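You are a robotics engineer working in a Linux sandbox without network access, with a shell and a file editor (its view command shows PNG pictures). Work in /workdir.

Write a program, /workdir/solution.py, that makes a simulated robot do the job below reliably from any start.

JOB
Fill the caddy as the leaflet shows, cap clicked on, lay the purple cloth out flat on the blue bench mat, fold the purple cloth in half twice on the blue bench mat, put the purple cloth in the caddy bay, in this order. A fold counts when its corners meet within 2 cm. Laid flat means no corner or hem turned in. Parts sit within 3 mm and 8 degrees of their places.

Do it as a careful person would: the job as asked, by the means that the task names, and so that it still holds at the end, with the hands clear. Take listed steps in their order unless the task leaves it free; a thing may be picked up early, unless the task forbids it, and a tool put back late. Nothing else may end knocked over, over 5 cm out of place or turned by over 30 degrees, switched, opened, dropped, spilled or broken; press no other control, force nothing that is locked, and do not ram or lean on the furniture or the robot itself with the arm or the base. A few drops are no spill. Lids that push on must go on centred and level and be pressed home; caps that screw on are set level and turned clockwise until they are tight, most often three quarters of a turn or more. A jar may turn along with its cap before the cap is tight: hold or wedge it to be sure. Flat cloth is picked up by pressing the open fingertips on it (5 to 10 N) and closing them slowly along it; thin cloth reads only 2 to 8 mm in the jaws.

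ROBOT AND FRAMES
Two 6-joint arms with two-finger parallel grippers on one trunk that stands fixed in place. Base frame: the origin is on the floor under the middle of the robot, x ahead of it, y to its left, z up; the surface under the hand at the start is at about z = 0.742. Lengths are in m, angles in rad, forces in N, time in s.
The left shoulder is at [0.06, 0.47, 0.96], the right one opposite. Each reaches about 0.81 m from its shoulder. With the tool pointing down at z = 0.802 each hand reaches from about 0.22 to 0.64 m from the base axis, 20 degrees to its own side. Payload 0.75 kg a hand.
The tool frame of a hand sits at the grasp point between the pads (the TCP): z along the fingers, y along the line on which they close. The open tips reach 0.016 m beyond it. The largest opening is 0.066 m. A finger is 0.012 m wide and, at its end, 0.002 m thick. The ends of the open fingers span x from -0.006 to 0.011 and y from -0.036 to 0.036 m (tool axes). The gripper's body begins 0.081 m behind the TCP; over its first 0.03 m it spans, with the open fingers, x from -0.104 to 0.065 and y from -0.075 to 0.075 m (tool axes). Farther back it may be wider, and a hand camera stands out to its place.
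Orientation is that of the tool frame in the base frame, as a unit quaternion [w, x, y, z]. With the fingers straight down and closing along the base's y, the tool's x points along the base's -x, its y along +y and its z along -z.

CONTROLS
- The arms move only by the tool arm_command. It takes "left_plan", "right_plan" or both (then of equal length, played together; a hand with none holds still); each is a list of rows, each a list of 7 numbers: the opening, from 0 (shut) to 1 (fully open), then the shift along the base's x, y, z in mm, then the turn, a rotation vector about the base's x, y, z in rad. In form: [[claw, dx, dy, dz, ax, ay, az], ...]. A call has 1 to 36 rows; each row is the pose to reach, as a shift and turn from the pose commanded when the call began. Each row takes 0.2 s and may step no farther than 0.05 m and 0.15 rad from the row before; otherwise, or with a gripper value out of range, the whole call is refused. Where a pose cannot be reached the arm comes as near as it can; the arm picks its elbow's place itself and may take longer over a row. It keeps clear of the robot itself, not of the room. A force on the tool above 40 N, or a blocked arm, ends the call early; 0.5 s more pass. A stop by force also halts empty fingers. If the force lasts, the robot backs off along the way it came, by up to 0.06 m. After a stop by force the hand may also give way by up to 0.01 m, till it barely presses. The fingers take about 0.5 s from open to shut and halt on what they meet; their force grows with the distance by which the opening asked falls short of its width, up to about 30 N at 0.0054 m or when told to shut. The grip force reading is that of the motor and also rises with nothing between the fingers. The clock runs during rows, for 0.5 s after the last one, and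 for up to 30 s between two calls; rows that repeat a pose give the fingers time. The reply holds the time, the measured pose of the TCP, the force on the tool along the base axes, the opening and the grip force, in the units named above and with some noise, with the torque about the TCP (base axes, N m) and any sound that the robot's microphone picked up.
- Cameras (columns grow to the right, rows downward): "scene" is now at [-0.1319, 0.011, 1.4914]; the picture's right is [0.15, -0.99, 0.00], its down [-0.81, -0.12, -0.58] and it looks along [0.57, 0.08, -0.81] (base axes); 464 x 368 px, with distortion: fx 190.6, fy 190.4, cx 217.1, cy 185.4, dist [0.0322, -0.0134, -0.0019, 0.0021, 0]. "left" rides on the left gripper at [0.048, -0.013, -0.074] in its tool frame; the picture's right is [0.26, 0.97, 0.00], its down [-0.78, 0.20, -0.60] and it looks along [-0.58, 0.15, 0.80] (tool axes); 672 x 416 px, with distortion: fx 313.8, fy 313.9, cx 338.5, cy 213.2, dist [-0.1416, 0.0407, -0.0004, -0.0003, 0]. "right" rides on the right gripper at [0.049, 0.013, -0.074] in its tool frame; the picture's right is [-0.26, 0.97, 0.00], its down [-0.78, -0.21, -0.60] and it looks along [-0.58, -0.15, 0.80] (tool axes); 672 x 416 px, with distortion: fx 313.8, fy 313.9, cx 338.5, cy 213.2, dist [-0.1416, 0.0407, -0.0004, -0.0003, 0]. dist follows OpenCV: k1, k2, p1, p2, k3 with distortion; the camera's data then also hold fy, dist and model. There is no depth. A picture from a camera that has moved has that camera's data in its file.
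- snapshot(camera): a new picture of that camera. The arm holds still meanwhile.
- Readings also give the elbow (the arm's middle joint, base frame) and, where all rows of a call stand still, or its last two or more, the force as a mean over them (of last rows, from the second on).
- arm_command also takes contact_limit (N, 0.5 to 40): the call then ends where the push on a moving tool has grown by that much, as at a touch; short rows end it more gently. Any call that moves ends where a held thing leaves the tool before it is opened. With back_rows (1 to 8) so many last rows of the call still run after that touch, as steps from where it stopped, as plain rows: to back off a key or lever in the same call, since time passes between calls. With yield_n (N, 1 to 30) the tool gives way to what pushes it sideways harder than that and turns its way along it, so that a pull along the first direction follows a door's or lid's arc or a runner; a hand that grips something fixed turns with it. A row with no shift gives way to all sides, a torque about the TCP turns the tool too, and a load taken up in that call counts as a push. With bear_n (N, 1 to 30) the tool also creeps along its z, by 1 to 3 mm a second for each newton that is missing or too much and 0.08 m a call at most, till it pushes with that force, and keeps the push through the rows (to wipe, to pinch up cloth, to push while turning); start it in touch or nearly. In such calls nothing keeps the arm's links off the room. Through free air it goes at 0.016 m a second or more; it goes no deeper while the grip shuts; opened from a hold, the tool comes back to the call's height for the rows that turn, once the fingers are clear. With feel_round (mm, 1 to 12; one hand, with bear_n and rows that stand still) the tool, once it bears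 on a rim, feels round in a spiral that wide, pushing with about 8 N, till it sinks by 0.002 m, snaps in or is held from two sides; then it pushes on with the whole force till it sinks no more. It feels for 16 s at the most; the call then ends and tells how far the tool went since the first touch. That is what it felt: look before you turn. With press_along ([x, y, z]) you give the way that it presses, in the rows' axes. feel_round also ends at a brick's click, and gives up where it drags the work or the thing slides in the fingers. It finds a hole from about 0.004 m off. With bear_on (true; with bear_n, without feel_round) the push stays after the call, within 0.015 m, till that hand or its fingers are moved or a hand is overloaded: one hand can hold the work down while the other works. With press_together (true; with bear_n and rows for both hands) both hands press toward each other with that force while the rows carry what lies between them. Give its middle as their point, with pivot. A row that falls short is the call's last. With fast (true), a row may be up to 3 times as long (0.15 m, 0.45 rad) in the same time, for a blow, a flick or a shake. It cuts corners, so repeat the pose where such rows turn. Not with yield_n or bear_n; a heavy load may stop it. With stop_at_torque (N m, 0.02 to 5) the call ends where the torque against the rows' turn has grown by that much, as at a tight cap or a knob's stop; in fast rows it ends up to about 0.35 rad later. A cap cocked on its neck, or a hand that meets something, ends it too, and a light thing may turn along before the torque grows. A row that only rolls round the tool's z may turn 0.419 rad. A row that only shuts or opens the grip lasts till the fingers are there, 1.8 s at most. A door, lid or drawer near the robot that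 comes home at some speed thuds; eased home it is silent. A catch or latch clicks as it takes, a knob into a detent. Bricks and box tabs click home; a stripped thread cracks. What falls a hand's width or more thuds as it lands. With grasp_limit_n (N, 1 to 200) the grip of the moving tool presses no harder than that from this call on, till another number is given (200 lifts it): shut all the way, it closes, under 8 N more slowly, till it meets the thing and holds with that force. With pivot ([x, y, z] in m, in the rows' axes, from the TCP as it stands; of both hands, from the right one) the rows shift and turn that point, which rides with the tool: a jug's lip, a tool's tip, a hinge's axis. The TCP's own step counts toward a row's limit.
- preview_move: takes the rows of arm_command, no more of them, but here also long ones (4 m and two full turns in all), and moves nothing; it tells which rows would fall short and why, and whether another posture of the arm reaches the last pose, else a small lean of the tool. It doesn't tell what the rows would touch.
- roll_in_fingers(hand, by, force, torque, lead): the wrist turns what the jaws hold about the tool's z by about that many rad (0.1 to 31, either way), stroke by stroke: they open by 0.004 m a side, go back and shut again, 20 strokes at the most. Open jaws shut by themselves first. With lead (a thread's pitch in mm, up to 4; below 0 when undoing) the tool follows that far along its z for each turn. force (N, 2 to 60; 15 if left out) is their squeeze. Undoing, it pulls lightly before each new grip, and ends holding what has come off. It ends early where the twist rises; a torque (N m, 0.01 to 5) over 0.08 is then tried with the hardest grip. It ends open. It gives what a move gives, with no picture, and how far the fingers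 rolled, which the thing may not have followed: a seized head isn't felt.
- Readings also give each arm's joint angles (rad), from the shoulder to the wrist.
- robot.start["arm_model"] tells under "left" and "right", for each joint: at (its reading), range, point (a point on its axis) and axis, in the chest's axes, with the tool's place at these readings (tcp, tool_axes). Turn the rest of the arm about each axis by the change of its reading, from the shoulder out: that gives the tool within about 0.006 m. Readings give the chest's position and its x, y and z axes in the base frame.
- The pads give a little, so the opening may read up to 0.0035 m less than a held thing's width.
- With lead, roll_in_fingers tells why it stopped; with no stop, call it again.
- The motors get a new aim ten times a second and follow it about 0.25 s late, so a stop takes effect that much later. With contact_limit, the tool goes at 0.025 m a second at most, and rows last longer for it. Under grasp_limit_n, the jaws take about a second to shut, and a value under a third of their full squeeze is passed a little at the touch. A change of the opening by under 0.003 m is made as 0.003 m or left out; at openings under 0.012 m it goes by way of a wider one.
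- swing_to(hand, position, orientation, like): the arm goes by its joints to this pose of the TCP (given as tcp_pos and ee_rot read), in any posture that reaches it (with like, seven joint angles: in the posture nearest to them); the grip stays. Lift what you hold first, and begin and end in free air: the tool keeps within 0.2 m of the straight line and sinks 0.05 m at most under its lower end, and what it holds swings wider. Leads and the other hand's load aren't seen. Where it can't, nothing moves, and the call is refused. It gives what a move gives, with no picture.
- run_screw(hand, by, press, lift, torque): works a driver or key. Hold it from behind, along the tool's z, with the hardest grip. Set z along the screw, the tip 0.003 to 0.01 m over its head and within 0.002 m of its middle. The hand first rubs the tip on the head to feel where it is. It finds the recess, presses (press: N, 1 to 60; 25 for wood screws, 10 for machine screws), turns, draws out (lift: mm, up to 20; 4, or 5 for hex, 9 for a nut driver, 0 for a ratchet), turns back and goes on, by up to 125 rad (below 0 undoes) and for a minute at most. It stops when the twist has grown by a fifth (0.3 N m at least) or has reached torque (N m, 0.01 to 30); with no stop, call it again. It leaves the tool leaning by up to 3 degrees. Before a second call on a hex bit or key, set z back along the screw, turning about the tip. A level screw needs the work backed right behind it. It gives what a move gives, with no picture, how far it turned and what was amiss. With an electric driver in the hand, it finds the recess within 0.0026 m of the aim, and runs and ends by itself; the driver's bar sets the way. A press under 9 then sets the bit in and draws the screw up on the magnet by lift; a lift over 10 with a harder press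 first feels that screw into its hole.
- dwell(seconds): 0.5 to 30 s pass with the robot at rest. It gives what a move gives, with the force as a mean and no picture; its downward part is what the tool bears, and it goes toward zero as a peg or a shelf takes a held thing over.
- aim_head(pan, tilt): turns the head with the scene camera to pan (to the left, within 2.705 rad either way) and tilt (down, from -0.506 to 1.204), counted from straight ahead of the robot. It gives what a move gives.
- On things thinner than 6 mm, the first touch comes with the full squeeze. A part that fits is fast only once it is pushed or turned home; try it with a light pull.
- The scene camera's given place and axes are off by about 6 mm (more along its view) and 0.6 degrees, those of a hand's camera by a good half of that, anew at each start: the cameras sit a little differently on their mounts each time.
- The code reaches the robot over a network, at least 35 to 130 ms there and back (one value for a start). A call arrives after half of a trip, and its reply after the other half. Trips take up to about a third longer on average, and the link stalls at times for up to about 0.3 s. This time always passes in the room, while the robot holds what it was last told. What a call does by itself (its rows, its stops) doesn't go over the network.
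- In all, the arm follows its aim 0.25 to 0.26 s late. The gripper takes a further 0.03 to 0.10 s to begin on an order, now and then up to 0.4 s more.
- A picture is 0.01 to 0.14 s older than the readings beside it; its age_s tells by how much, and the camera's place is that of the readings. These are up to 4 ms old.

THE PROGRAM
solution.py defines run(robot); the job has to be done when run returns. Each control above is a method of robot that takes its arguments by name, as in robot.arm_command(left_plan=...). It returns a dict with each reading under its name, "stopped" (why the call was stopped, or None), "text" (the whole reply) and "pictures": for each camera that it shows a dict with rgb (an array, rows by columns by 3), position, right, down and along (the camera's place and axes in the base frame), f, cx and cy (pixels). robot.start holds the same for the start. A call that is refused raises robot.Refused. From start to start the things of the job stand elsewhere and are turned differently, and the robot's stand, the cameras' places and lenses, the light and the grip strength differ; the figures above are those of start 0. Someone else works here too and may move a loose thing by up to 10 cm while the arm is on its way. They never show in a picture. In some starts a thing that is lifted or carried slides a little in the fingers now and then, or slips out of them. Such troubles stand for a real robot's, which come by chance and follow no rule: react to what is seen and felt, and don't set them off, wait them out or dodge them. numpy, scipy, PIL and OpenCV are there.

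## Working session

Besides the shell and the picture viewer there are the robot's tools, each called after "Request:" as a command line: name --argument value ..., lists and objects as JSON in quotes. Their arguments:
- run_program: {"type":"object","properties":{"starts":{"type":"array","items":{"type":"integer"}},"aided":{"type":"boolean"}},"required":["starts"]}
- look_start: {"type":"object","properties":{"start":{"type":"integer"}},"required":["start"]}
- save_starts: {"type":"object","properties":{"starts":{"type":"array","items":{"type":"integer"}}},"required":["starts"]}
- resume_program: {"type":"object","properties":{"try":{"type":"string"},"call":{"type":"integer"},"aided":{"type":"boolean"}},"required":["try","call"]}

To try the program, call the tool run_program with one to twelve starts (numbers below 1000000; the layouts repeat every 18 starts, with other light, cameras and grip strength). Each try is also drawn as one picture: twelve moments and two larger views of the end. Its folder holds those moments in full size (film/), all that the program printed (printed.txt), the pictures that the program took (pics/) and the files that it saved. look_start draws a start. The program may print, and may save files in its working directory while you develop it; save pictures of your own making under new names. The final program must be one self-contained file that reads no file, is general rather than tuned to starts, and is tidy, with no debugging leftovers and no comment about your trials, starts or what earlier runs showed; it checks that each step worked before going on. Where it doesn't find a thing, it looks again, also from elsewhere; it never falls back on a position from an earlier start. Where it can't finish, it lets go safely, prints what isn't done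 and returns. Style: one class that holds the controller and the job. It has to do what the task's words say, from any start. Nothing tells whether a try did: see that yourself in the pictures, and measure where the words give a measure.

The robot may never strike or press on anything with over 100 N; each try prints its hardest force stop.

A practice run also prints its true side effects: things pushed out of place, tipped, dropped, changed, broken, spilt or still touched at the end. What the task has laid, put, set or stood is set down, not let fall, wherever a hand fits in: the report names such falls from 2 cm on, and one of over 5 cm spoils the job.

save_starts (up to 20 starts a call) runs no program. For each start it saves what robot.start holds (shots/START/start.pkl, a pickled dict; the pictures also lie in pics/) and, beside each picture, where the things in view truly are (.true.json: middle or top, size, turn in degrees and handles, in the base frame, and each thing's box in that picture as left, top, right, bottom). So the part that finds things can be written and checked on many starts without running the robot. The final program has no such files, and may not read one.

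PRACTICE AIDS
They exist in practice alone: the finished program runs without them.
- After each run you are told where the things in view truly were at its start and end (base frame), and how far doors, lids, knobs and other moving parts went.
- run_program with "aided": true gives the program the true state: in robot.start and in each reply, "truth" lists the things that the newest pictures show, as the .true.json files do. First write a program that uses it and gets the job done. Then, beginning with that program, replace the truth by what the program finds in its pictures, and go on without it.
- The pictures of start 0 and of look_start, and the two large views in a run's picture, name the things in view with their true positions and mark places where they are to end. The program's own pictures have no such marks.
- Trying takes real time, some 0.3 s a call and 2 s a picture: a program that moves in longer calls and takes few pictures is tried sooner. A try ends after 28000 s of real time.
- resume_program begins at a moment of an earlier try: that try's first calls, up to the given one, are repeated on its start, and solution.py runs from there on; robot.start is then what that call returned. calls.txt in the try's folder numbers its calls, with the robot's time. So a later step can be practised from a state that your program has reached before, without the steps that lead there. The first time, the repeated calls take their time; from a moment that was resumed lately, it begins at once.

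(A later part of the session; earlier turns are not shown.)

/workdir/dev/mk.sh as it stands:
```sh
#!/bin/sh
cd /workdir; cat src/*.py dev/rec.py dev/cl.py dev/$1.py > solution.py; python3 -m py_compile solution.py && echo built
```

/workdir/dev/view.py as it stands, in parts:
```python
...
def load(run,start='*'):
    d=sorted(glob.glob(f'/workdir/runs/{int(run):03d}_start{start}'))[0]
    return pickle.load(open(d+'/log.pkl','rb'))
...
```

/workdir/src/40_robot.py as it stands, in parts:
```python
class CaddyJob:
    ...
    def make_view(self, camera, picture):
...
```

```bash
cd /workdir; cat src/40_robot.py src/60_cloth.py
```

```text
class CaddyJob:
    """The controller of both arms, and the job."""

    # ------------------------------------------------------------ state and readings

    def __init__(self, robot):
        self.robot = robot
        self.reading = robot.start
        self.arms = {side: self.make_arm(side) for side in SIDES}
        self.slots = {"left": slice(0, 15), "right": slice(15, 30), "mat": slice(30, 33), "caddy": slice(33, 36)}
        self.belief = np.zeros(36)
        self.doubt = None
        self.leaflet = None
        self.parts, self.seated = {}, []
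        self.held = None

    def make_arm(self, side):
        start = self.robot.start
        model, chest = start["arm_model"][side], np.array(start["chest position"])
        arm = SimpleNamespace(
            home=np.array(model["at"])[JOINTS], points=np.array(model["point"])[JOINTS] + chest,
            axes=unit(np.array(model["axis"])[JOINTS]), limits=np.array(model["range"])[JOINTS],
            home_pose=frame(model["tcp"] + chest, Rotation.from_matrix(np.transpose(model["tool_axes"])).as_matrix()),
            grip=1.0)
        arm.angles, arm.command = arm.home.copy(), arm.home.copy()
        arm.given_mount = arm.mount = np.linalg.inv(arm.home_pose) @ self.camera_pose(start["pictures"][side])
        return arm

    @staticmethod
    def camera_pose(picture):
        axes = np.c_[picture["right"], picture["down"], picture["along"]]
        return frame(picture["position"], Rotation.from_matrix(axes).as_matrix())

    def take_reading(self, reply):
        self.reading = reply
        for side, arm in self.arms.items():
            angles = np.array(reply[side + "_joint angles"])[JOINTS]
            pose, jacobian = chain(arm, angles)
            arm.angles = angles + np.linalg.pinv(jacobian[:3]) @ (reply[side + "_tcp_pos"] - pose[:3, 3])

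    def tool(self, side):
        """Where the tool truly is."""
        return bent_chain(self.arms[side], self.arms[side].angles, self.belief[self.slots[side]])[0]

    def gap(self, side):
        return self.reading[side + "_finger_gap"]

    def landmark(self, name):
        return flat_frame(self.belief[self.slots[name]])

    # ------------------------------------------------------------ motion

    def angles_for(self, side, pose, guess=None):
        arm = self.arms[side]
        return joint_angles(arm, pose, arm.angles if guess is None else guess, self.belief[self.slots[side]])

    def send(self, commands, grips=None, **options):
        """Play joint commands as rows; False if the arm stopped or fell short."""
        rows = {side: np.array([self.arms[side].command, *path]) for side, path in commands.items()}
        strides = np.max([[np.linalg.norm(difference(*(chain(self.arms[side], end)[0] for end in ends)).reshape(2, 3),
                                          axis=1) / (0.046, 0.135) for ends in zip(path, path[1:])]
                          for side, path in rows.items()], (0, 2))
        times = np.concatenate([np.linspace(row, row + 1, int(stride) + 2)[1:] for row, stride in enumerate(strides)])
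        for first in range(0, len(times), 36):
            plans = {}
            for side, path in rows.items():
                arm, plan = self.arms[side], plans.setdefault(side + "_plan", [])
                origin = chain(arm, arm.command)[0]
                openings = np.broadcast_to((grips or {}).get(side, arm.grip), len(strides))
                for time in times[first:first + 36]:
                    arm.command = np.array([np.interp(time, range(len(path)), joint) for joint in path.T])
                    arm.grip = float(openings[int(np.ceil(time)) - 1])
                    change = difference(origin, chain(arm, arm.command)[0])
                    plan.append([arm.grip, *(change[:3] * 1000).tolist(), *change[3:].tolist()])
            self.take_reading(self.robot.arm_command(**plans, **options))
            if self.reading["stopped"] or "short" in self.reading["text"]:
                for side in commands:
                    self.arms[side].command = self.arms[side].angles.copy()
                return False
        return True

    def move(self, paths, step=0.04, grips=None, free=True, **options):
        """Take the tools through true poses, leading each joint by its friction's dead band."""
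        paths = {side: [self.tool(side), *path] for side, path in paths.items()}
        changes = {side: np.array([difference(*ends) for ends in zip(path, path[1:])]) for side, path in paths.items()}
        lengths = np.max([np.linalg.norm(change.reshape(-1, 2, 3), axis=2) / (step, 0.12)
                          for change in changes.values()], (0, 2))
        times = np.concatenate([np.linspace(leg, leg + 1, int(length) + 2)[1:] for leg, length in enumerate(lengths)])
        last = times[-1] - (times[-2] if len(times) > 1 else 0.0)
        times = np.r_[times[:-1], times[-1] - last * np.array([0.4, 0.12, 0.0])]
        commands, leads = {}, {}
        for side, path in paths.items():
            arm, commands[side] = self.arms[side], []
            angles = anchor = arm.angles
            lead = np.clip(arm.command - angles, -DEAD_BAND, DEAD_BAND)
            for time in times:
                leg = int(np.ceil(time)) - 1
                angles = self.angles_for(side, nudge(path[leg], changes[side][leg] * (time - leg)), angles)[0]
                moved = np.abs(angles - anchor) > 0.001
                lead, anchor = np.where(moved, np.sign(angles - anchor) * DEAD_BAND, lead), np.where(moved, angles, anchor)
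                commands[side].append(angles + lead)
            leads[side] = lead
        done = self.send(commands, grips, **options)
        for side in paths if done and free else ():
            self.arms[side].command = self.arms[side].angles + leads[side]
        return done

    def go(self, side, *poses, grip=None, **options):
        return self.move({side: poses}, grips=None if grip is None else {side: grip}, **options)

    def set_grip(self, side, grip, **options):
        return self.send({side: [self.arms[side].command]}, {side: grip}, **options)

    def trim(self, side, point, goal):
        """Bring a point that rides with the tool over a goal, by the waist and the wrist, whose friction is least."""
        arm, joints = self.arms[side], [0, 4]
        for _ in range(5):
            spot, rates = slopes(lambda angles: carry(bent_chain(arm, angles, self.belief[self.slots[side]])[0], point),
                                 arm.angles)
            if np.linalg.norm((goal - spot)[:2]) < 0.0004:
                break
            change = np.linalg.solve(rates[:2, joints], (goal - spot)[:2])
            command, before = arm.command.copy(), arm.angles
            slack = (command - before)[joints] * np.sign(change)
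            command[joints] += change + np.sign(change) * np.maximum(0.6 * DEAD_BAND[joints] - slack, 0) * (np.abs(change) > 0.0007)
            self.send({side: [command]})
            moved = np.abs(arm.angles - before) > 0.0006
            arm.command = np.where(moved, arm.angles + np.sign(arm.angles - before) * DEAD_BAND, arm.command)
            print('      trim',((goal-spot)[:2]*1000).round(1),(change*1000).round(1),((arm.angles-before)*1000).round(1))

    def obstacles(self, *skipped):
        """The things on the bench, as a tree of points."""
        points = [carry(self.leaflet, leaflet_points())]
        points += [] if "caddy" in skipped else [carry(self.landmark("caddy"), caddy_points())]
        points += [carry(pose, part_points(name)) for name, pose in self.parts.items() if name not in skipped]
        return cKDTree(np.vstack(points))

    @staticmethod
    def clearance(obstacles, points, poses, spacing=0.012):
        """How near points that ride with the tool come to the obstacles on the way through these poses."""
        way = [poses[0]]
        for start, end in zip(poses, poses[1:]):
            change = difference(start, end)
            count = int((np.linalg.norm(change[:3]) + 0.15 * np.linalg.norm(change[3:])) / spacing) + 1
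            way += [nudge(start, change * (index + 1) / count) for index in range(count)]
        placed = np.vstack([carry(pose, points) for pose in way])
        from_trunk = np.maximum(placed[:, 0] - TRUNK_FRONT, placed[:, 2] - TRUNK_TOP).min()
        from_bench = placed[:, 2].min() - BENCH + 0.012
        return min(obstacles.query(placed, distance_upper_bound=0.03)[0].min(), from_trunk, from_bench, 0.03)

    def reaches(self, side, *poses):
        """Whether the arm goes through these poses well within its joints' range."""
        angles = np.array([posture(self.arms[side], pose) for pose in poses])
        return bool(np.all((angles > EASY_RANGE[0]) & (angles < EASY_RANGE[1])) and np.all(np.abs(np.diff(angles[:, 5])) < 3))

    def heading(self, side, point):
        """The direction in which an arm points when it reaches for a point."""
        return heading_of(np.asarray(point)[:2] - self.arms[side].points[0][:2])

    def travel(self, side, goal, grip=None):
        """Go to a pose by the shortest of several ways that keeps the hand and its load clear of the things."""
        start, obstacles = self.tool(side), self.obstacles(*self.held[:1] if self.held else ())
        points = hand_points(max(self.gap(side), (grip or 0) * OPENING))
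        if self.held:
            points = np.vstack([points, carry(self.held[1], part_points(self.held[0]))])
        wanted = min(0.025, *(self.clearance(obstacles, points, [end]) - 0.002 for end in (start, goal)))
        best = (-np.inf, None)
        for height, retreat in ((0, 0), (0.88, 0), (0.94, 0), (0.94, 0.06), (1.0, 0.06), (1.0, 0.14), (1.1, 0.14)):
            way = [shifted(end, UP * max(height - end[2, 3], 0) - retreat * bearing(self.heading(side, end[:3, 3])))
                   for end in (start, goal) if height] + [goal]
            room = self.clearance(obstacles, points, [start, *way], 0.02)
            if room > best[0] and all(self.reaches(side, pose) for pose in way[:-1]):
                best = room, way
            if best[0] >= wanted:
                break
        print('    travel',len(best[1]),round(best[0],3),round(wanted,3))
        self.go(side, *self.untwisted(side, best[1]), grip=grip)

    def untwisted(self, side, way):
        """A way with a pose added wherever the shorter turn would take the wrist past its stop."""
        arm, poses = self.arms[side], [self.tool(side)]
        for pose in way:
            ends = posture(arm, poses[-1]), posture(arm, pose)
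            if abs(ends[1][5] - ends[0][5]) > 2:
                poses.append(frame((poses[-1] + pose)[:3, 3] / 2, chain(arm, np.mean(ends, 0))[0][:3, :3]))
            poses.append(pose)
        return poses[1:]

    def park(self, *sides):
        self.move({side: [tool_pose((0.3, 0.5 if side == "left" else -0.55, 1.05))] for side in sides})

    # ------------------------------------------------------------ looking

    def snapshot(self, camera):
        picture = self.robot.snapshot(camera=camera)["pictures"][camera]
        return self.make_view(camera, picture)

    def make_view(self, camera, picture):
        rgb = cv2.GaussianBlur(picture["rgb"].astype(np.float32), (0, 0), 0.7)
        view = SimpleNamespace(camera=camera, rgb=rgb, maps=colour_maps(rgb), pose=self.camera_pose(picture),
                               focal=np.array([picture["f"], picture.get("fy", picture["f"])]),
                               centre=np.array([picture["cx"], picture["cy"]]),
                               distortion=picture.get("dist", np.zeros(5)), clear=np.ones(rgb.shape[:2], np.float32))
        if camera in SIDES:
            view.angles, view.gap = self.arms[camera].angles, self.gap(camera)
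        return view

    def fit_mount(self, side, views):
        """Find how the camera sits on its hand from the outline of the open fingers."""
        arm, edges = self.arms[side], finger_edges(views[0].gap)
        brightest = SimpleNamespace(**vars(views[0]))
        brightest.rgb = np.max([view.rgb for view in views], 0)
        brightest.maps = colour_maps(brightest.rgb)

        def mount(change):
            return arm.given_mount @ nudge(np.eye(4), change)
        fit = fit_edges(brightest, lambda change: outline_pixels(brightest, edges, np.eye(4), mount(change)),
                        edges.colours, np.diag([0.003, 0.003, 0.007, 0.005, 0.005, 0.005]) ** 2, 0.5)
        arm.mount = mount(fit.found)
        return fit

    def register(self, view):
        """Correct a hand picture's pose, and the belief about arm, mat and caddy, by the edges it shows."""
        side, arm = view.camera, self.arms[view.camera]
        view.clear = view.past_fingers = finger_mask(view, arm.mount, view.gap, 4)
        view.pose = bent_chain(arm, view.angles, self.belief[self.slots[side]])[0] @ arm.mount
        if self.held:
            view.clear = hide(view, carry(self.tool(side) @ self.held[1], part_points(self.held[0])), 8).clear

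        def tool_at(errors):
            return bent_chain(arm, view.angles, errors)[0]
        errors = self.belief[self.slots[side]]
        tool = tool_at(errors)
        link = np.zeros((12, 36))
        link[:6, self.slots[side]] = slopes(lambda values: difference(tool, tool_at(values)), errors)[1]
        link[6:, 30:] = np.eye(6)
        spread = link @ self.doubt @ link.T + np.diag(np.r_[POSE_NOISE, np.zeros(6)] ** 2)
        mat = mat_edges()
        caddy = caddy_edges(carry(np.linalg.inv(self.landmark("caddy")) @ tool, arm.mount[:3, 3]))

        def place(change):
            camera, places = nudge(tool, change[:6]) @ arm.mount, self.belief[30:] + change[6:]
            return np.concatenate([outline_pixels(view, mat, flat_frame(places[:3]), camera),
                                   outline_pixels(view, caddy, flat_frame(places[3:]), camera)], 1)
        fit = fit_edges(view, place, np.r_[mat.colours, caddy.colours], spread)
        gain = self.doubt @ link.T @ np.linalg.inv(spread)
        self.belief = self.belief + gain @ fit.found
        self.doubt = self.doubt - gain @ (spread - fit.spread) @ gain.T
        view.tool = nudge(tool, fit.found[:6])
        view.pose, view.clear = view.tool @ arm.mount, view.past_fingers
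        return fit

    def look(self, side):
        view = self.snapshot(side)
        fit = self.register(view)
        print('    look',(fit.found*1000).round(1),int(fit.heed.sum()),fit.in_view.sum())
        return view

    @staticmethod
    def find_landmark(view, name):
        """Where the mat, the caddy or the leaflet stands in the head's picture, and how well it fits there."""
        if name == "mat":
            half, reach, height = MAT_HALF, 12, 0.0
            patches = [(-half, half, {"mat": 3, "light": -1})]
        elif name == "caddy":
            (x, y), reach, height = CADDY_HALF, 40, RIM_HEIGHT
            patches = [((-x, -y), (FOAM_NEAR, y), {"light": 1, "mat": -2}),
                       ((FOAM_NEAR, -y), (x, y), {"dark": 2, "light": -1, "mat": -2}),
                       ((-x - 0.02, -y - 0.02), (x + 0.02, y + 0.02), {"mat": 1})]
        else:
            y, reach, height = LEAFLET_HALF, 28, 0.0
            patches = [((0, -y), (0.1, y), {"light": 1, "mat": -3}), ((-0.04, -y), (0, y), {"mat": 2}),
                       ((0, -y - 0.04), (0.06, y + 0.04), {"mat": 1})]
        place = best_placement(view, patches, np.radians(np.arange(-reach, reach + 1, 4)), BENCH + height)
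        eye = carry(np.linalg.inv(flat_frame(place)), view.pose[:3, 3])
        edges = {"mat": mat_edges(), "caddy": caddy_edges(eye), "leaflet": leaflet_edges()}[name]
        fit = fit_edges(view, lambda change: outline_pixels(view, edges, flat_frame(place + change)),
                        edges.colours, np.diag([0.012, 0.012, 0.03]) ** 2)
        return place + fit.found, fit.heed.mean()

    def forget_errors(self):
        """Doubt the arms and the landmarks as much as before the first hand picture."""
        self.doubt = np.diag(np.r_[ARM_ERRORS, ARM_ERRORS, [0.004, 0.004, 0.015] * 2] ** 2)
        for axis in (30, 31):
            self.doubt[np.ix_([axis, axis + 3], [axis, axis + 3])] += 0.010 ** 2
        self.doubt[30, 30] += 0.008 ** 2

    def survey(self):
        """Find the bench's things and learn how the right arm truly stands."""
        self.park(*SIDES)
        scene = self.snapshot("scene")
        caddy, leaflet = self.find_landmark(scene, "caddy")[0], self.find_landmark(scene, "leaflet")[0]
        self.leaflet = flat_frame(leaflet)
        bare = hide(hide(scene, carry(self.leaflet, leaflet_points())), carry(flat_frame(caddy), caddy_points()))
        self.belief[30:] = np.r_[self.find_landmark(bare, "mat")[0], caddy]
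        views = []
        for pose in self.lookouts():
            self.travel("right", pose)
            views.append(self.snapshot("right"))
        self.fit_mount("right", views)
        for _ in range(2):
            self.forget_errors()
            for view in views:
                self.register(view)
        self.leaflet = self.landmark("caddy") @ np.linalg.inv(flat_frame(caddy)) @ self.leaflet
        self.find_parts(views, PROFILES)

    def lookouts(self):
        """Poses from which the right hand sees the caddy and the mat around it."""
        x, y = self.belief[33:35]
        return [tool_pose((x + ahead, y + aside, height), heading, lean) for ahead, aside, height, heading, lean in
                ((-0.02, -0.10, 1.0, 0.7, 0.05), (0.06, -0.07, 1.0, 0.0, 0.45), (0.0, 0.03, 0.96, -0.4, -0.1),
                 (0.03, 0.13, 1.0, 0.2, 0.4), (0.0, 0.18, 1.0, 0.6, 0.05))]

    # ------------------------------------------------------------ the cloth

    def survey_left(self):
        """Learn how the left arm truly stands."""
        x, y = self.belief[33:35]
        views = []
        for ahead, aside, height, heading, lean in ((0.0, 0.62, 1.0, -0.8, 0.1), (0.0, 0.5, 1.0, 0.1, -0.1),
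                                                     (0.0, 0.3, 1.0, -1.2, 0.3), (-0.02, 0.26, 0.95, -0.7, 0.1)):
            self.travel("left", tool_pose((x + ahead, y + aside, height), heading, lean))
            views.append(self.snapshot("left"))
        self.fit_mount("left", views)
        for view in views[::-1]:
            fit = self.register(view)
            print('    left',(fit.found*1000).round(1),int(fit.heed.sum()),fit.in_view.sum())

    def viewpoint(self, side, points, swings):
        """The pose from which the hand's camera sees most of these points on the bench, and steeply."""
        arm, points = self.arms[side], np.c_[points, np.full(len(points), BENCH)]
        lens = self.make_view(side, self.robot.start["pictures"][side])
        clear = cv2.erode(finger_mask(lens, arm.mount, OPENING, 4), np.ones((21, 21), np.uint8), borderValue=0)
        centre, options = (points.min(0) + points.max(0)) / 2, []
        for swing, lean, rise, height in product(swings, np.arange(-0.3, 0.6, 0.1), (0.1, 0.3), (0.27, 0.33, 0.39)):
            camera = tool_pose((0, 0, 0), self.heading(side, centre) + swing, lean) @ arm.mount
            ray = camera[:3, :3] @ (0, -rise, 1)
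            camera = frame(centre + ray * height / ray[2], camera[:3, :3])
            past_trunk = points[:, 0] + (camera[0, 3] - points[:, 0]) * (TRUNK_TOP - BENCH) / height > TRUNK_FRONT + 0.015
            shown = sample(clear, project(lens, points, camera)) * past_trunk
            options.append((shown.mean() - 0.4 * np.linalg.norm(ray[:2] / ray[2]), camera @ np.linalg.inv(arm.mount)))
        obstacles = self.obstacles()
        for _, pose in sorted(options, key=lambda option: -option[0]):
            if self.reaches(side, pose) and self.clearance(obstacles, hand_points(OPENING), [pose]) > 0.025:
                return pose
        raise Trouble("there is no way to look at the cloth")

    def view_cloth(self, side, centre):
        """Take pictures of the cloth from above until its whole outline is seen."""
        views, wanted = [], centre + 0.16 * bearing(np.arange(24) * np.pi / 12)[:, :2]
        for swings in ((-0.7, -0.4), (0.4, 0.7), *[np.arange(-1.2, 1.3, 0.4)] * 2):
            self.travel(side, self.viewpoint(side, wanted, swings), grip=1.0)
            views.append(self.look(side))
            outline = cloth_outline(views)
            if outline is None or (len(views) > 1 and outline.seen.mean() > 0.99):
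                break
            unseen = outline.points[~outline.seen]
            wanted = np.vstack([outline.points[::8 if len(views) == 1 else 40], unseen, unseen + 0.03 * unit(unseen - outline.centre)])
        self.views = views
        return outline

    def touches(self, side, point, heading, height=BENCH + 0.002):
        """The ways to set the open fingertips on a point, closing across a heading, the handiest first."""
        obstacles, points, found = self.obstacles(), hand_points(PINCH), []
        for flip in (0, 1):
            for lean in np.arange(-0.6, 0.65, 0.1):
                touch = SimpleNamespace(flip=flip, lean=lean, point=np.r_[point[:2], height], heading=heading)
                touch.pose = touch_pose(touch)
                way = [shifted(touch.pose, UP * 0.07), shifted(touch.pose, UP * 0.004)]
                if self.reaches(side, *way):
                    room = self.clearance(obstacles, points, way, 0.035)
                    touch.cost = (abs(lean - 0.1 * (-1) ** flip) + 0.15 * abs(posture(self.arms[side], touch.pose)[5])
                                  + 2 * ramp(room, 0.011, 0.003))
                    found += [touch] * int(room > 0.003)
        return sorted(found, key=lambda touch: touch.cost)

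    @staticmethod
    def pair_up(options):
        """The handiest touches of both hands that leave room between them."""
        points = hand_points(PINCH)
        for left, right in sorted(product(options["left"], options["right"]), key=lambda pair: pair[0].cost + pair[1].cost):
            if cKDTree(carry(left.pose, points)).query(carry(right.pose, points))[0].min() > 0.025:
                return {"left": left, "right": right}
        return None

    def bear(self, changes, grips=None, force=6):
        """Keep the fingertips pressed down through rows of shifts and turns about them."""
        commands = {}
        for side, rows in changes.items():
            arm = self.arms[side]
            tips = chain(arm, arm.command)[0] @ frame(TIP)
            commands[side] = [joint_angles(arm, nudge(tips, row) @ frame(-TIP), arm.command)[0] for row in rows]
        return self.send(commands, grips, bear_n=force, press_along=[0, 0, -1])

    def press(self, poses, force=6, level=False):
        """Set the fingertips down and press them on the cloth, both alike if asked."""
        self.move({side: [shifted(pose, UP * 0.006)] for side, pose in poses.items()}, step=0.015)
        self.bear({side: np.zeros((6, 6)) for side in poses}, force=force)
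        for _ in range(3 * level):
            axes = {side: self.tool(side)[:3, 1] for side in poses}
            turns = {side: np.cross(UP, axis) * (axis[2] + 0.004 * np.sign(axis[2]))
                     for side, axis in axes.items() if abs(axis[2]) > 0.007}
            if turns:
                self.bear({side: [np.r_[0, 0, 0, change]] * 3 for side, change in turns.items()}, force=force)
        print('    pressed',[(difference(pose,self.tool(side))*1000).round(1) for side,pose in poses.items()])

    def lift(self, sides, height=0.06):
        self.move({side: [shifted(self.tool(side), UP * height)] for side in sides}, step=0.015)

    def close_up(self, side, corner):
        """A corner as the hand's camera shows it from close by, placed as the arm's readings see it."""
        view = self.look(side)
        view.pose = self.tool(side) @ self.arms[side].mount
        outline = cloth_outline([view], corner.point - 0.12, corner.point + 0.12, 0.001)
        near = [found for found in (cloth_corners(outline) if outline else [])
                if np.linalg.norm(found.point - corner.point) < 0.022 and found.inward @ corner.inward > 0.85]
        print('    close',[((found.point-corner.point)*1000).round(1) for found in near])
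        return near[0] if near else corner

    def pinch(self, poses, force=6):
        """Press the open fingertips on the cloth and close them slowly along it."""
        self.press(poses, force, level=True)
        for _ in range(4):
            gaps = {side: self.gap(side) for side in poses}
            count = int(max(gaps.values()) / 0.0045) + 1
            grips = {side: np.r_[np.linspace(gap / OPENING, 0, count + 1)[1:], 0] for side, gap in gaps.items()}
            if self.bear({side: np.zeros((count + 1, 6)) for side in poses}, grips, force):
                break
        print('    pinched',[((difference(pose,self.tool(side))*1000).round(1),self.gap(side)) for side,pose in poses.items()])
        self.lift(poses, 0.03)

    def spread(self, poses, shifts, width=PINCH, force=3):
        """Set pinched cloth down and open the fingers slowly along it, so that the ridge lies flat again."""
        self.press(poses, force, level=True)
        shares = np.linspace(0, 1, int(width / 0.0045) + 2)[1:]
        self.bear({side: np.outer(shares, np.r_[shifts[side], np.zeros(4)]) for side in poses},
                  dict.fromkeys(poses, shares * width / OPENING), force)
        self.lift(poses, 0.07)
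```

```bash
cd /workdir; cat src/30_cloth_vision.py dev/rec.py dev/cl.py dev/e10.py dev/e12.py dev/c4.py dev/lg.sh
```

```text
def cloth_outline(views, low=(0.08, -0.6), high=(0.76, 0.7), cell=0.0015):
    """The cloth's outline on the bench, anticlockwise in even steps, and where the pictures confirm it."""
    grid = ground_grid(low, high, cell, BENCH + 0.002)
    cloth, bare = 0.0, 0.0
    for view in views:
        pixels = project(view, grid)
        weight = sample(view.clear, pixels) * (0.3 / np.linalg.norm(grid - view.pose[:3, 3], axis=-1)) ** 3
        purple = sample(view.maps["purple"], pixels)
        cloth = cloth + weight * purple
        bare = bare + weight * (1 - purple) * sample(np.maximum(view.maps["mat"], view.maps["light"]), pixels)
    mask = (cloth > 1.2 * bare + 0.01).astype(np.uint8)
    contours = cv2.findContours(cv2.morphologyEx(mask, cv2.MORPH_OPEN, np.ones((3, 3), np.uint8)),
                                cv2.RETR_EXTERNAL, cv2.CHAIN_APPROX_NONE)[0]
    contour = max(contours, key=cv2.contourArea, default=None)
    if contour is None or cv2.contourArea(contour) * cell ** 2 < 0.001:
        return None
    points = gaussian_filter1d(contour[:, 0, ::-1] * cell + low, 1.0, axis=0, mode="wrap")
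    lengths = np.r_[0, np.cumsum(np.linalg.norm(np.roll(points, -1, 0) - points, axis=1))]
    points = np.transpose([np.interp(np.arange(0, lengths[-1], STITCH), lengths[:-1], values, period=lengths[-1])
                           for values in points.T])
    along = unit(np.roll(points, -2, 0) - np.roll(points, 2, 0))
    outward = np.c_[along[:, 1], -along[:, 0]]
    seen = sample(bare.astype(np.float32), ((points + 0.005 * outward - low) / cell)[:, ::-1]) > 0.01
    return SimpleNamespace(points=points + cell / 2 * outward, seen=seen, area=cv2.contourArea(contour) * cell ** 2,
                           centre=np.argwhere(cv2.drawContours(0 * mask, [contour], 0, 1, -1)).mean(0) * cell + low)


def cloth_corners(outline):
    """The points of an outline that may be corners, best first, each with its hems' directions and straight lengths."""
    points, count = outline.points, len(outline.points)
    ahead, behind = unit(np.roll(points, -6, 0) - points), unit(np.roll(points, 6, 0) - points)
    bend = np.pi - np.arctan2(cross(ahead, behind), np.sum(ahead * behind, 1)) % (2 * np.pi)
    corners = []
    for index in np.flatnonzero((bend > 0.8) & (bend == maximum_filter1d(bend, 11, mode="wrap"))):
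        hems, runs, anchors = [], [], []
        for way in (1, -1):
            stretch = points[(index + way * np.arange(2, count // 2)) % count]
            seen = np.cumprod(outline.seen[(index + way * np.arange(2, count // 2)) % count])
            run = 6
            while run < seen.sum() and np.abs(cross(stretch[:run] - stretch[0], unit(stretch[run] - stretch[0]))).max() < 0.0025:
                run += 1
            near = stretch[:min(run - 1, 20)]
            direction = np.linalg.svd(near - near.mean(0))[2][0]
            hems.append(direction * np.sign(direction @ (near[-1] - near[0])))
            runs.append((run + 2) * STITCH * seen[5])
            anchors.append(near.mean(0))
        angle = np.arctan2(cross(*hems), hems[0] @ hems[1])
        if not 0.35 < angle < 2.3:
            continue
        point = anchors[0] + hems[0] * cross(anchors[1] - anchors[0], hems[1]) / cross(*hems)
        blunt = np.linalg.norm(point - points[index])
        score = (np.exp(-((angle - np.pi / 2) / 0.3) ** 2 / 2) * ramp(blunt, 0.012, 0.003)
                 * np.prod(0.3 + 0.7 * ramp(np.array(runs), 0.015, 0.06)))
        corners.append(SimpleNamespace(point=point if blunt < 0.005 else points[index], index=index, hems=np.array(hems),
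                                       runs=np.array(runs), angle=angle, score=score, inward=unit(hems[0] + hems[1])))
    return sorted(corners, key=lambda corner: -corner.score)

# ---- development harness
import pickle, time, builtins
np.set_printoptions(precision=4,suppress=True,linewidth=200)
_f=open('log.txt','w')
def print(*a,**k): builtins.print(*a,**k,file=_f,flush=True)
class Rec:
    def __init__(s,robot):
        s.robot=robot; s.start=robot.start; s.Refused=robot.Refused; s.log=[]; s.truth={}; s.job=None; s.keep('start',{},robot.start)
    def keep(s,name,kw,r):
        for t in r.get('truth') or []: s.truth[t['name']]=t
        r=dict(r)
        if 'pictures' in r: r['pictures']={c:dict(p,rgb=cv2.imencode('.png',np.ascontiguousarray(p['rgb'][...,::-1]))[1].tobytes()) for c,p in r['pictures'].items()}
        if s.job is not None: r['state']=pickle.dumps({k:v for k,v in vars(s.job).items() if k not in('robot','reading')})
        s.log.append((name,kw,r))
    def __getattr__(s,name):
        def f(**kw):
            t=time.time(); r=getattr(s.robot,name)(**kw); r['wall']=time.time()-t
            s.keep(name,kw,r)
            if 'clock' in r:
                keys=('clock','left_','right_','chest','head pan')
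                extra=' | '.join(l for l in r['text'].split('\n') if not l.startswith(keys) and 'joints allow' not in l)
                hs=[h for h in SIDES if h+'_plan' in kw]
                print(f"  #{len(s.log)-1} t={r['clock']} {name}",*[f"{h[0]} n={len(kw[h+'_plan'])} p={r[h+'_tcp_pos']} F={r[h+'_contact_force']} gap={r[h+'_finger_gap']} gf={r[h+'_finger_force']}" for h in hs],{k:v for k,v in kw.items() if not k.endswith('_plan')} or '',f"w={r['wall']:.1f}",extra[:300])
            else: print(f"  #{len(s.log)-1} {name} {kw if name=='snapshot' else ''}")
            return r
        return f
    def save(s): pickle.dump(s.log,open('log.pkl','wb'))
def run(robot):
    r=Rec(robot)
    try: main(r)
    except Exception:
        import traceback; traceback.print_exc(file=_f); builtins.print(traceback.format_exc()[-600:])
    finally: r.save()
_B=[[0.642,-0.187],[0.648,-0.327],[0.667,-0.368],[0.497,-0.221],[0.631,-0.42],[0.647,-0.424],[0.472,-0.297],[0.524,-0.116],[0.514,-0.4],[0.522,-0.335],[0.729,-0.419],[0.661,-0.244],[0.5,-0.089],[0.531,-0.405],[0.588,-0.456],[0.437,-0.096],[0.549,-0.109],[0.605,-0.136]]
def layout(r): return int(np.argmin(np.linalg.norm(np.array(_B)-r.truth['screen cleaner bottle']['centre'][:2],axis=1)))
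def corners(r):
    c=r.truth['purple cloth']; C=np.array(c['own_corners']); print('CLOTH',C.round(3).tolist(),'sides',np.linalg.norm(C-np.roll(C,-1,0),axis=1).round(3),{k:v for k,v in c.items() if k not in('name','centre','corners','own_corners','box')}); return C
def resumed(r,run,start,call):
    """job with the state saved at a snapshot of an earlier try; call counts in that try's own log"""
    log=pickle.load(open(f'/workdir/runs/{run:03d}_start{start}/log.pkl','rb'))
    job=CaddyJob.__new__(CaddyJob); job.__dict__.update(pickle.loads(log[call][2]['state'])); job.robot=r; r.job=job
    job.reading=next((x[2] for x in log[call::-1] if 'left_tcp_pos' in x[2]))
    for x in log[:call+1]:
        for t in x[2].get('truth') or []: r.truth[t['name']]=t
    return job
def reach_pose(job,side,p,lo=0.0,roll=0.0):
    h=job.heading(side,p)
    for lean in np.arange(lo,0.95,0.1):
        pose=tip_pose(p,h,lean,roll)
        if job.reaches(side,pose,shifted(pose,UP*0.06)): return pose
    raise Trouble('unreachable')
def overview(job,r,c,side='left'):
    p=np.array([c[0],c[1],1.08]); h=job.heading(side,p); p-=0.08*bearing(h)
    job.travel(side,tool_pose(p,h,-0.25),grip=1.0); job.look(side); return corners(r)
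def level_pose(job,side,p,h):
    for lean in np.arange(0,0.8,0.05):
        pose=tip_pose(np.r_[p[:2],BENCH+0.002],h,lean)
        if job.reaches(side,pose,shifted(pose,UP*0.05)): print('    lean',round(lean,2)); return pose
    raise Trouble('unreachable')
def run2(job,*ps,**kw): return job.move({s:[p[s] for p in ps] for s in ps[0]},**kw)
SG=(('left',1),('right',-1))
def near(outline,p):
    cs=cloth_corners(outline); c=min(cs,key=lambda c:np.linalg.norm(c.point-p[:2]))
    print('   corner',c.point,'off',((c.point-p[:2])*1000).round(0),'score',round(c.score,2),'runs',c.runs,'rank',[x is c for x in cs].index(True))
    if np.linalg.norm(c.point-p[:2])>0.03: raise Trouble('corner hidden')
    return c
def inside(o,p): return cv2.pointPolygonTest(o.points.astype(np.float32),tuple(map(float,p)),True)
def bopts(job,s,c,right,point=None):
    B=c.hems[int(right)]; A=np.array([-B[1],B[0]])*np.sign(cross(B,c.inward))
    return job.touches(s,c.point+B*(0.008+PINCH/2)+A*0.012,heading_of(A))
def drag(job,r,c,goal,hg,s='left'):
    T=bopts(job,s,c,True)[0]; print('   drag',T.point,round(T.heading,2),T.flip,round(T.lean,1))
    job.travel(s,shifted(T.pose,UP*0.07),grip=PINCH/OPENING); c=job.close_up(s,c)
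    T=min(bopts(job,s,c,True),key=lambda t:abs(t.flip-T.flip)+abs(t.lean-T.lean))
    job.pinch({s:T.pose}); job.snapshot(s)
    out=bearing(hg-np.pi/2)
    E=[e for e in job.touches(s,goal,hg) if e.flip==T.flip][0]; print('   to',E.flip,round(E.lean,1))
    job.go(s,shifted(job.tool(s),UP*0.015),shifted(E.pose,UP*0.025),step=0.02); job.snapshot(s)
    job.spread({s:E.pose},{s:0.03*out[:2]})
def hang(job,r,o,C,cy,x0,ks=(2,3)):
    cs={'right':near(o,C[ks[0]]),'left':near(o,C[ks[1]])}
    def options(s): return bopts(job,s,cs[s],s=='right')
    T=job.pair_up({s:options(s) for s in SIDES})
    print('   pair',[(t.point,round(t.heading,2),t.flip,round(t.lean,1)) for t in T.values()])
    for s in SIDES[::-1]:
        job.travel(s,shifted(T[s].pose,UP*0.07),grip=PINCH/OPENING); cs[s]=job.close_up(s,cs[s])
        T[s]=min(options(s),key=lambda t:abs(t.flip-T[s].flip)+abs(t.lean-T[s].lean))
    job.pinch({s:T[s].pose for s in SIDES})
    for s in SIDES: job.snapshot(s)
    job.T=T; job.lift(SIDES,0.05)
    run2(job,both(job,cy,x0+0.13,0.93,0.3,0.125),both(job,cy,x0+0.0,1.01,0.2),step=0.03); job.snapshot('scene'); corners(r)
def both(job,cy,x,z,lean=0.0,half=0.136,tilt=0.0):
    return {s:nudge(touch_pose(job.T[s],(x,cy+sg*half,z),-sg*np.pi/2,lean)@frame(TIP),np.r_[0,0,0,0,-tilt,0])@frame(-TIP) for s,sg in SG}
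def lay(job,r,cy,x0,tilt=0.6,half=0.138,h=0.028):
    xe=x0+0.3-0.045
    end={s:[e for e in job.touches(s,(xe,cy+sg*half),-sg*np.pi/2) if e.flip==job.T[s].flip][0] for s,sg in SG}
    lean=max(e.lean for e in end.values())
    run2(job,both(job,cy,x0-0.01,0.985,0.2),both(job,cy,xe-0.04,BENCH+0.065,lean,half,tilt),both(job,cy,xe,BENCH+h,lean,half,tilt),step=0.02); corners_now(job,r)
    job.send({s:[job.arms[s].command]*4 for s in SIDES},{s:np.array([0.12,0.24,0.36,0.48]) for s in SIDES}); corners_now(job,r)
    job.lift(SIDES,0.07)
def corners_now(job,r): job.snapshot('scene'); return corners(r)
def see(job,r,c,side='left'):
    o=job.view_cloth(side,np.array(c)); print('VIEWS',[k for k,x in enumerate(r.log) if x[0]=='snapshot'][-len(job.views):],'area',round(o.area/0.09,3)); del job.views
    return o,corners(r)
def place(job):
    mat=job.belief[30:32]; return np.clip(0,mat[1]+0.09,mat[1]+0.18), mat[0]-0.29+0.008
def main(r):
    job=CaddyJob(r); r.job=job
    job.survey(); job.travel('right',tool_pose((0.3,-0.45,1.0))); job.survey_left()
    cy,x0=place(job)
    o,C=see(job,r,r.truth['purple cloth']['centre'][:2])
    drag(job,r,near(o,C[2]),np.array([max(0.29,x0+0.06),-0.06]),1.1)
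    o,C=see(job,r,(0.35,0.08))
    for i in range(2):
        hang(job,r,o,C,cy,x0); lay(job,r,cy,x0)
        job.travel('right',tool_pose((0.3,-0.45,1.0)))
        o,C=see(job,r,(x0+0.15,cy))
def main(r):
    job=resumed(r,20,1,55); cy,x0=place(job)
    lay(job,r,cy,x0)
    job.travel('right',tool_pose((0.3,-0.45,1.0)))
    o,C=see(job,r,(x0+0.15,cy))
"""every hand-picture pair that precedes a CLOTH line: c4.py run start,start [which]"""
from c1 import *
import re
def pairs(run,st):
    L=open(glob.glob(f'/workdir/runs/{int(run):03d}_start{st}/log.txt')[0]).read().split('\n'); out=[]; ks=[]
    out=[eval(l[6:l.index(']')+1]) for l in L if l.startswith('VIEWS')]
    return out
def tile(log,ks,st,half=0.2,cell=0.001):
    V=reg_views(log,ks); v=V[0]
    t=cloth_truth(log,v.k); C=np.array(t['own_corners']); c=(C[:,:2].max(0)+C[:,:2].min(0))/2; low,high=c-half,c+half
    g=ground_grid(low,high,cell); W=[sample(x.clear,project(x,g))[::-1,::-1,None]+1e-3 for x in V]
    im=sum(ortho(x,low,high,cell)*w for x,w in zip(V,W))/sum(W); im=np.ascontiguousarray(np.clip(im*1.4,0,255).astype(np.uint8)); mark(im,low,high,C,cell)
    o=cloth_outline(V); px=lambda p:(int((high[1]-p[1])/cell),int((high[0]-p[0])/cell))
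    cv2.putText(im,f'{st}:{ks[0]} open {t["lies_open"]} area {o.area/0.09:.2f}',(5,20),0,0.55,(0,255,255),2)
    for p,s in zip(o.points[::2],o.seen[::2]): cv2.circle(im,px(p),0,(0,255,0) if s else (0,0,255),-1)
    for k in cloth_corners(o):
        if k.score>0.1: cv2.putText(im,f'{k.score:.2f}',px(k.point-0.012*k.inward),0,0.45,(0,0,255),1)
    return im
if __name__=='__main__':
    run=sys.argv[1]; sts=sys.argv[2].split(','); T=[]
    for st in sts:
        log=load(run,st); P=pairs(run,st); print(st,P)
        if len(sys.argv)>3: P=[P[int(i)] for i in sys.argv[3].split(',') if -len(P)<=int(i)<len(P)]
        T.append([tile(log,ks,st) for ks in P])
    n=max(map(len,T))
    if len(sts)==1: sheet(T[0],4,'/workdir/pics/a.png',min(1500,400*min(n,4)))
    else: sheet([t[i] if i<len(t) else np.zeros((10,10,3),np.uint8) for i in range(n) for t in T],len(sts),'/workdir/pics/a.png',min(1600,380*len(sts)))
#!/bin/sh
# lg.sh RUN START [tail] [width]
grep -v 'snapshot\|travel\|    look' /workdir/runs/0$1_start$2/log.txt | sed 's/, .press_along.: \[0, 0, -1\]//; s/ arm_command//; s/np.float64//g; s/array//g; s/ w=[0-9.]*//; s/ gf=[0-9.]*//g' | tail -${3:-12} | cut -c1-${4:-190}
```

```bash
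cd /workdir; cat src/50_parts.py dev/e5.py
```

```text
    # ------------------------------------------------------------ the caddy's parts

    def free_feet(self):
        """The places on the mat where a part can be."""
        feet = carry(self.landmark("mat"), lattice((*-MAT_HALF, 0), (2 * MAT_HALF[0], 0, 0), (0, 2 * MAT_HALF[1], 0), spacing=0.003))
        on_caddy = np.abs(carry(np.linalg.inv(self.landmark("caddy")), feet)[:, :2]) < CADDY_HALF + 0.005
        on_leaflet = np.abs(carry(np.linalg.inv(self.leaflet), feet)[:, :2] - (LEAFLET_FOOT / 2, 0)) < (LEAFLET_FOOT / 2, LEAFLET_HALF)
        return feet[~on_caddy.all(1) & ~on_leaflet.all(1)]

    def find_parts(self, views, names):
        """Note where the pictures show these parts; returns the names of those found."""
        feet, found = self.free_feet(), []
        for name in [name for name in self.parts if name not in names] + [name for name in PROFILES if name in names]:
            if name in names:
                _, heights, colours = profile_of(name)
                key = next((colour for colour in colours if colour != "light"), "light")
                hints = sum(sample(view.maps[key] * view.clear, project(view, feet + UP * share * heights[-1]))
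                            for view in views for share in (0.05, 0.3, 0.6, 0.9))
                likely = feet[hints > 0.5]
                scores = part_likeness(views, name, likely, np.tile(UP, (len(likely), 1)))
                print('    find',name,scores.max(initial=0).round(2),likely[scores.argmax()] if len(likely) else None)
                if scores.max(initial=0) < 0.55:
                    continue
                self.parts[name] = frame(likely[scores.argmax()])
                found.append(name)
            views = [hide(view, carry(self.parts[name], part_points(name))) for view in views]
        return found

    def seat(self, name):
        """Where a part belongs."""
        if name == "cap":
            return self.parts["bottle"] @ frame(UP * CAP_SEAT)
        return self.landmark("caddy") @ frame((*SOCKETS[name][:2], FLOOR_HEIGHT))

    def plan_grasp(self, name):
        """The handiest grasp of a standing part that leaves the hand room, and the opening for it."""
        radii, heights, _ = profile_of(name)
        gap = 2 * np.interp(GRIP_HEIGHTS[name], heights, radii) + 0.026
        obstacles, points, point = self.obstacles(name), hand_points(gap), carry(self.parts[name], UP * GRIP_HEIGHTS[name])
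        options = [(abs(lean - 0.15) + 0.5 * abs(swing), swing, lean)
                   for swing in np.arange(-1.5, 1.6, 0.25) for lean in np.arange(0.0, 1.0, 0.15)]
        best = (0.003, None)
        for _, swing, lean in sorted(options):
            grasp = tool_pose(point, self.heading("right", point) + swing, lean)
            way = [grasp @ frame(-UP * STAND_OFF), grasp, shifted(grasp, UP * 0.045)]
            room = self.clearance(obstacles, points, way)
            if room > best[0] and self.reaches("right", *way):
                best = room + 0.001, grasp
                if room > 0.011:
                    break
        if best[1] is None:
            raise Trouble(f"no room to grasp the {name}")
        print('    grasp',name,round(best[0],3),round(swing,2),round(lean,2))
        return best[1], gap / OPENING

    def sight(self, name, view):
        """Correct a standing part's place by a near picture; False if it is not where it was."""
        fit = fit_part(view, name, self.parts[name], (0.005, 0.005, 0.001, 0.004, 0.004))
        likeness = part_likeness([view], name, fit.pose[None, :3, 3], fit.pose[None, :3, 2])[0]
        print('    sight',name,(fit.found*1000).round(1),round(fit.support,2),round(likeness,2))
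        if fit.support < 0.3 or likeness < 0.4:
            return False
        self.parts[name] = frame((self.tool(view.camera) @ np.linalg.inv(view.tool) @ fit.pose)[:3, 3])
        return True

    def search(self, name):
        """Look over the mat again for a part."""
        views = []
        self.parts.pop(name, None)
        for pose in self.lookouts():
            self.travel("right", pose, grip=1.0)
            views.append(self.look("right"))
        self.find_parts(views, [part for part in PROFILES if part not in self.seated])
        if name not in self.parts:
            raise Trouble(f"the {name} is not to be seen")

    def pick(self, name):
        """Take a standing part and lift it off the mat."""
        for _ in range(6):
            if name not in self.parts:
                self.search(name)
            grasp, opening = self.plan_grasp(name)
            planned = self.parts[name][:3, 3]
            self.travel("right", grasp @ frame(-UP * STAND_OFF), grip=opening)
            view = self.look("right")
            if not self.sight(name, view):
                if not self.find_parts([view], [name]):
                    self.search(name)
                continue
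            shift = self.parts[name][:3, 3] - planned
            if np.linalg.norm(shift) > 0.012:
                continue
            grasp = shifted(grasp, shift)
            self.go("right", grasp @ frame(-UP * STAND_OFF * 0.7), grasp, step=0.015)
            if self.sight(name, self.look("right")):
                self.trim("right", np.zeros(3), self.parts[name][:3, 3])
                self.set_grip("right", 0.0)
                if self.gap("right") > opening * OPENING - 0.032:
                    self.held = name, np.linalg.inv(self.tool("right")) @ self.parts[name]
                    self.go("right", shifted(self.tool("right"), UP * 0.045), step=0.015)
                    return
                self.set_grip("right", opening)
            self.go("right", self.tool("right") @ frame(-UP * STAND_OFF), step=0.02)
        raise Trouble(f"could not take the {name}")

    def sight_held(self, view):
        """Correct how the held part sits in the fingers."""
        name, in_hand = self.held
        across = carry(frame(axes=in_hand[:3, :3].T), (0, 1, 0))
        in_hand = in_hand @ frame(axes=turn(UP * np.arctan2(-across[0], across[1]))) @ frame(UP * 0)
        fit = fit_part(view, name, view.tool @ in_hand, (0.003, 0.001, 0.003, 0.015, 0.04))
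        print('    held',name,(fit.found*1000).round(1),round(fit.support,2),fit.in_view.sum())
        self.held = name, np.linalg.inv(view.tool) @ fit.pose

    def pose_to_hold(self, foot, heading):
        """The tool's pose, at a heading, that holds the part upright with its foot at a point."""
        in_hand = self.held[1]
        up = in_hand[:3, 2]
        across = unit(np.array([0, 1, 0]) - up[1] * up)
        return frame(foot, turn(UP * heading)) @ np.linalg.inv(frame(in_hand[:3, 3], np.c_[np.cross(across, up), across, up]))

    def plan_fitting(self, name, seat, lift):
        """The heading at which the hand has most room to put the held part on its seat."""
        obstacles, points = self.obstacles(name, "bottle" if name == "cap" else name), hand_points(self.gap("right") + 0.012)
        natural, best = self.heading("right", seat), (-np.inf, None)
        for swing in sorted(np.arange(-1.5, 1.6, 0.25), key=abs):
            way = [self.pose_to_hold(seat + UP * height, natural + swing) for height in (lift + 0.02, 0)]
            room = self.clearance(obstacles, points, way)
            if room > best[0] and self.reaches("right", *way):
                best = room + 0.001, natural + swing
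                if room > 0.011:
                    break
        if best[1] is None:
            raise Trouble(f"the place of the {name} is out of reach")
        print('    fitting',name,round(best[0],3),round(swing,2))
        return best[1]

    def foot(self):
        """Where the held part's foot is."""
        return (self.tool("right") @ self.held[1])[:3, 3]

    def aim(self, name):
        """Look at the held part and its seat; returns the seat's point as the arm's readings place it."""
        view = self.look("right")
        self.sight_held(view)
        if name == "cap":
            self.sight("bottle", hide(view, carry(view.tool @ self.held[1], part_points("cap")), 4))
            return self.seat(name)[:3, 3]
        return (self.tool("right") @ np.linalg.inv(view.tool) @ self.seat(name))[:3, 3]

    def fit_in(self, name):
        """Put the held part into its socket, or the cap onto the bottle."""
        seat = self.seat(name)[:3, 3]
        mouth = 0.0125 if name == "cap" else FOAM_HEIGHT - FLOOR_HEIGHT
        heading = self.plan_fitting(name, seat, mouth)
        self.travel("right", self.pose_to_hold(seat + UP * (mouth + 0.035), heading))
        for height in (0.016, 0.004):
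            seat = self.aim(name)
            self.go("right", self.pose_to_hold(seat + UP * (mouth + height), heading), step=0.008)
            print('    off',((self.foot()-seat-UP*mouth)*1000).round(1))
        seat = self.aim(name)
        self.trim("right", self.held[1][:3, 3], seat)
        print('    trimmed',((self.foot()-seat-UP*mouth)*1000).round(1))
        self.go("right", shifted(self.tool("right"), (seat + UP * (mouth - 0.008) - self.foot()) * UP), step=0.004, free=False)
        print('    entered',((self.foot()-seat-UP*mouth)*1000).round(1))
        if self.foot()[2] > seat[2] + mouth - 0.003:
            self.send({"right": [self.arms["right"].command] * 2}, bear_n=8, feel_round=4, press_along=[0, 0, -1])
            print('    felt',((self.foot()-seat-UP*mouth)*1000).round(1))
        self.go("right", shifted(self.tool("right"), seat - UP * 0.004 - self.foot()), step=0.008, free=False)
        print('    down',((self.foot()-seat)*1000).round(1))
        if name == "cap":
            self.send({"right": [self.arms["right"].command] * 10}, bear_n=20, press_along=[0, 0, -1])
            print('    pressed',((self.foot()-seat)*1000).round(1))
            self.go("right", self.tool("right"), free=False)
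        self.aim(name)
        self.parts[name], self.held = frame(self.foot()), None
        self.seated.append(name)
        self.set_grip("right", (self.gap("right") + 0.014) / OPENING)
        self.go("right", shifted(self.tool("right"), UP * 0.07), step=0.02)
        self.sight(name, self.look("right"))
def main(r):
    job=CaddyJob(r); r.job=job
    job.survey(); print((job.belief*1000).round(1))
    for n in ('bottle','cap','tube','brush'):
        print(n); job.pick(n); job.fit_in(n)
    job.travel('right',job.lookouts()[0]); job.look('right')
```

```bash
cd /workdir; python3 - <<'E'
import re
p='src/40_robot.py'; s=open(p).read()
s=s.replace('''            grip=1.0)
        arm.angles''','''            grip=1.0, first_picture=start["pictures"][side])
        arm.angles''')
open(p,'w').write(s)
p='src/60_cloth.py'; s=open(p).read()
s=s.replace('self.make_view(side, self.robot.start["pictures"][side])','self.make_view(side, arm.first_picture)')
open(p,'w').write(s)
p='dev/rec.py'; s=open(p).read()
s=s.replace("""r['state']=pickle.dumps({k:v for k,v in vars(s.job).items() if k not in('robot','reading')})""","""r['state']=dumps_state(s.job)""")
s=s.replace("class Rec:","""def dumps_state(job):
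    d={k:v for k,v in vars(job).items() if k not in('robot','reading','views')}
    d['arms']={h:SimpleNamespace(**{k:v for k,v in vars(a).items() if k!='first_picture'}) for h,a in job.arms.items()}
    return pickle.dumps(d)
class Rec:""")
s=s.replace("""    for x in log[:call+1]:
        for t""","""    first=pickle.load(open(f'/workdir/shots/{start}/start.pkl','rb')) if start<18 else None
    for h,a in job.arms.items(): a.first_picture=first['pictures'][h]
    for x in log[:call+1]:
        for t""")
open(p,'w').write(s)
E
dev/mk.sh e12; cat dev/c1.py; grep CLOTH runs/021*/log.txt | cut -c1-400
```

```text
built
from off import *
def job_at(log,k):
    job=CaddyJob.__new__(CaddyJob); job.__dict__.update(pickle.loads(log[k][2]['state'])); job.reading=log[k][2]; return job
def reg_views(log,ks):
    out=[]
    for k in ks:
        job=job_at(log,k)
        j=k
        while 'left_tcp_pos' not in log[j][2]: j-=1
        job.take_reading(log[j][2])
        c,p=next(iter(log[k][2]['pictures'].items())); p=dict(p,rgb=getrgb(p)); v=job.make_view(c,p); v.raw=p['rgb']; v.k=k
        if c!='scene': job.register(v)
        out.append(v)
    return out
def ortho(v,low,high,cell=0.001,z=BENCH):
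    g=ground_grid(low,high,cell,z); im=sample(v.raw.astype(np.float32),project(v,g))*(0.5+0.5*sample(v.clear,project(v,g)))[...,None]
    return np.ascontiguousarray(im[::-1,::-1,::-1]).astype(np.uint8)
def mark(im,low,high,pts,cell=0.001,col=(0,255,255)):
    for i,p in enumerate(pts):
        u=(int((high[1]-p[1])/cell),int((high[0]-p[0])/cell)); cv2.circle(im,u,3,col,1); cv2.putText(im,str(i),(u[0]+4,u[1]-4),0,0.45,col,1)
def cloth_truth(log,k): return next(t for t in log[k][2]['truth'] if t['name']=='purple cloth')
if __name__=='__main__':
    ims=[]
    for spec in sys.argv[1:]:
        run,st,ks=spec.split(':'); log=load(run,st)
        for v in reg_views(log,[int(k) for k in ks.split(',')]):
            t=cloth_truth(log,v.k); c=np.array(t['centre'][:2]); low,high=c-0.2,c+0.2
            im=ortho(v,low,high,0.0009); im=np.clip(im*1.3,0,255).astype(np.uint8); mark(im,low,high,t['own_corners'],0.0009); cv2.putText(im,f'{st}:{v.k}',(5,20),0,0.6,(0,255,255),2); ims.append(im)
    sheet(ims,4,'/workdir/pics/a.png')
CLOTH [[0.178, 0.133, 0.743], [0.19, -0.146, 0.745], [0.435, -0.149, 0.762], [0.435, 0.145, 0.761]] sides [0.279 0.246 0.294 0.258] {'top_z': 0.778, 'lies_open': 0.83}
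CLOTH [[0.178, 0.133, 0.743], [0.19, -0.146, 0.745], [0.442, -0.145, 0.745], [0.436, 0.144, 0.743]] sides [0.279 0.252 0.289 0.258] {'top_z': 0.772, 'lies_open': 0.84}
```

Request:
resume_program --try "020_start1" --call 55 --aided true

```text
start 1: the program ran to its end; ended at 137 s after 10 calls; force stops 0; side effects: none; picture: runs/022_start1/film.png
truly, at the start (base frame, m): screen cleaner bottle middle [0.648, -0.327, 0.791], turned -80.0 degrees; swab tube middle [0.531, -0.343, 0.784], turned -100.0 degrees; dust brush middle [0.499, -0.453, 0.793], turned -108.0 degrees; spray cap middle [0.611, -0.434, 0.756], turned 99.0 degrees; purple cloth middle [0.441, 0.315, 0.755], its own corners [[0.45, 0.382, 0.748], [0.411, 0.316, 0.741], [0.44, 0.197, 0.741], [0.53, 0.372, 0.741]], 24% lying open; blue bench mat top [0.455, -0.15, 0.742], turned -90.0 degrees; caddy bay top [0.301, -0.335, 0.746], turned -90.0 degrees; cleaning caddy middle [0.335, -0.335, 0.757], turned -90.0 degrees; slim battery middle [0.53, -0.665, 0.756], turned -90.0 degrees
truly, at the end (base frame, m): screen cleaner bottle middle [0.648, -0.327, 0.791], turned -80.0 degrees; swab tube middle [0.531, -0.343, 0.784], turned -100.0 degrees; dust brush middle [0.499, -0.453, 0.793], turned -108.0 degrees; spray cap middle [0.611, -0.434, 0.756], turned 99.0 degrees; purple cloth middle [0.326, -0.006, 0.746], its own corners [[0.182, 0.134, 0.743], [0.191, -0.146, 0.745], [0.442, -0.145, 0.743], [0.437, 0.144, 0.743]], 84% lying open; blue bench mat top [0.455, -0.15, 0.742], turned -90.0 degrees; caddy bay top [0.301, -0.335, 0.746], turned -90.0 degrees; cleaning caddy middle [0.335, -0.335, 0.757], turned -90.0 degrees; slim battery middle [0.53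, -0.665, 0.756], turned -90.0 degrees; back cover middle [0.385, -0.755, 0.748], turned -95.0 degrees
```

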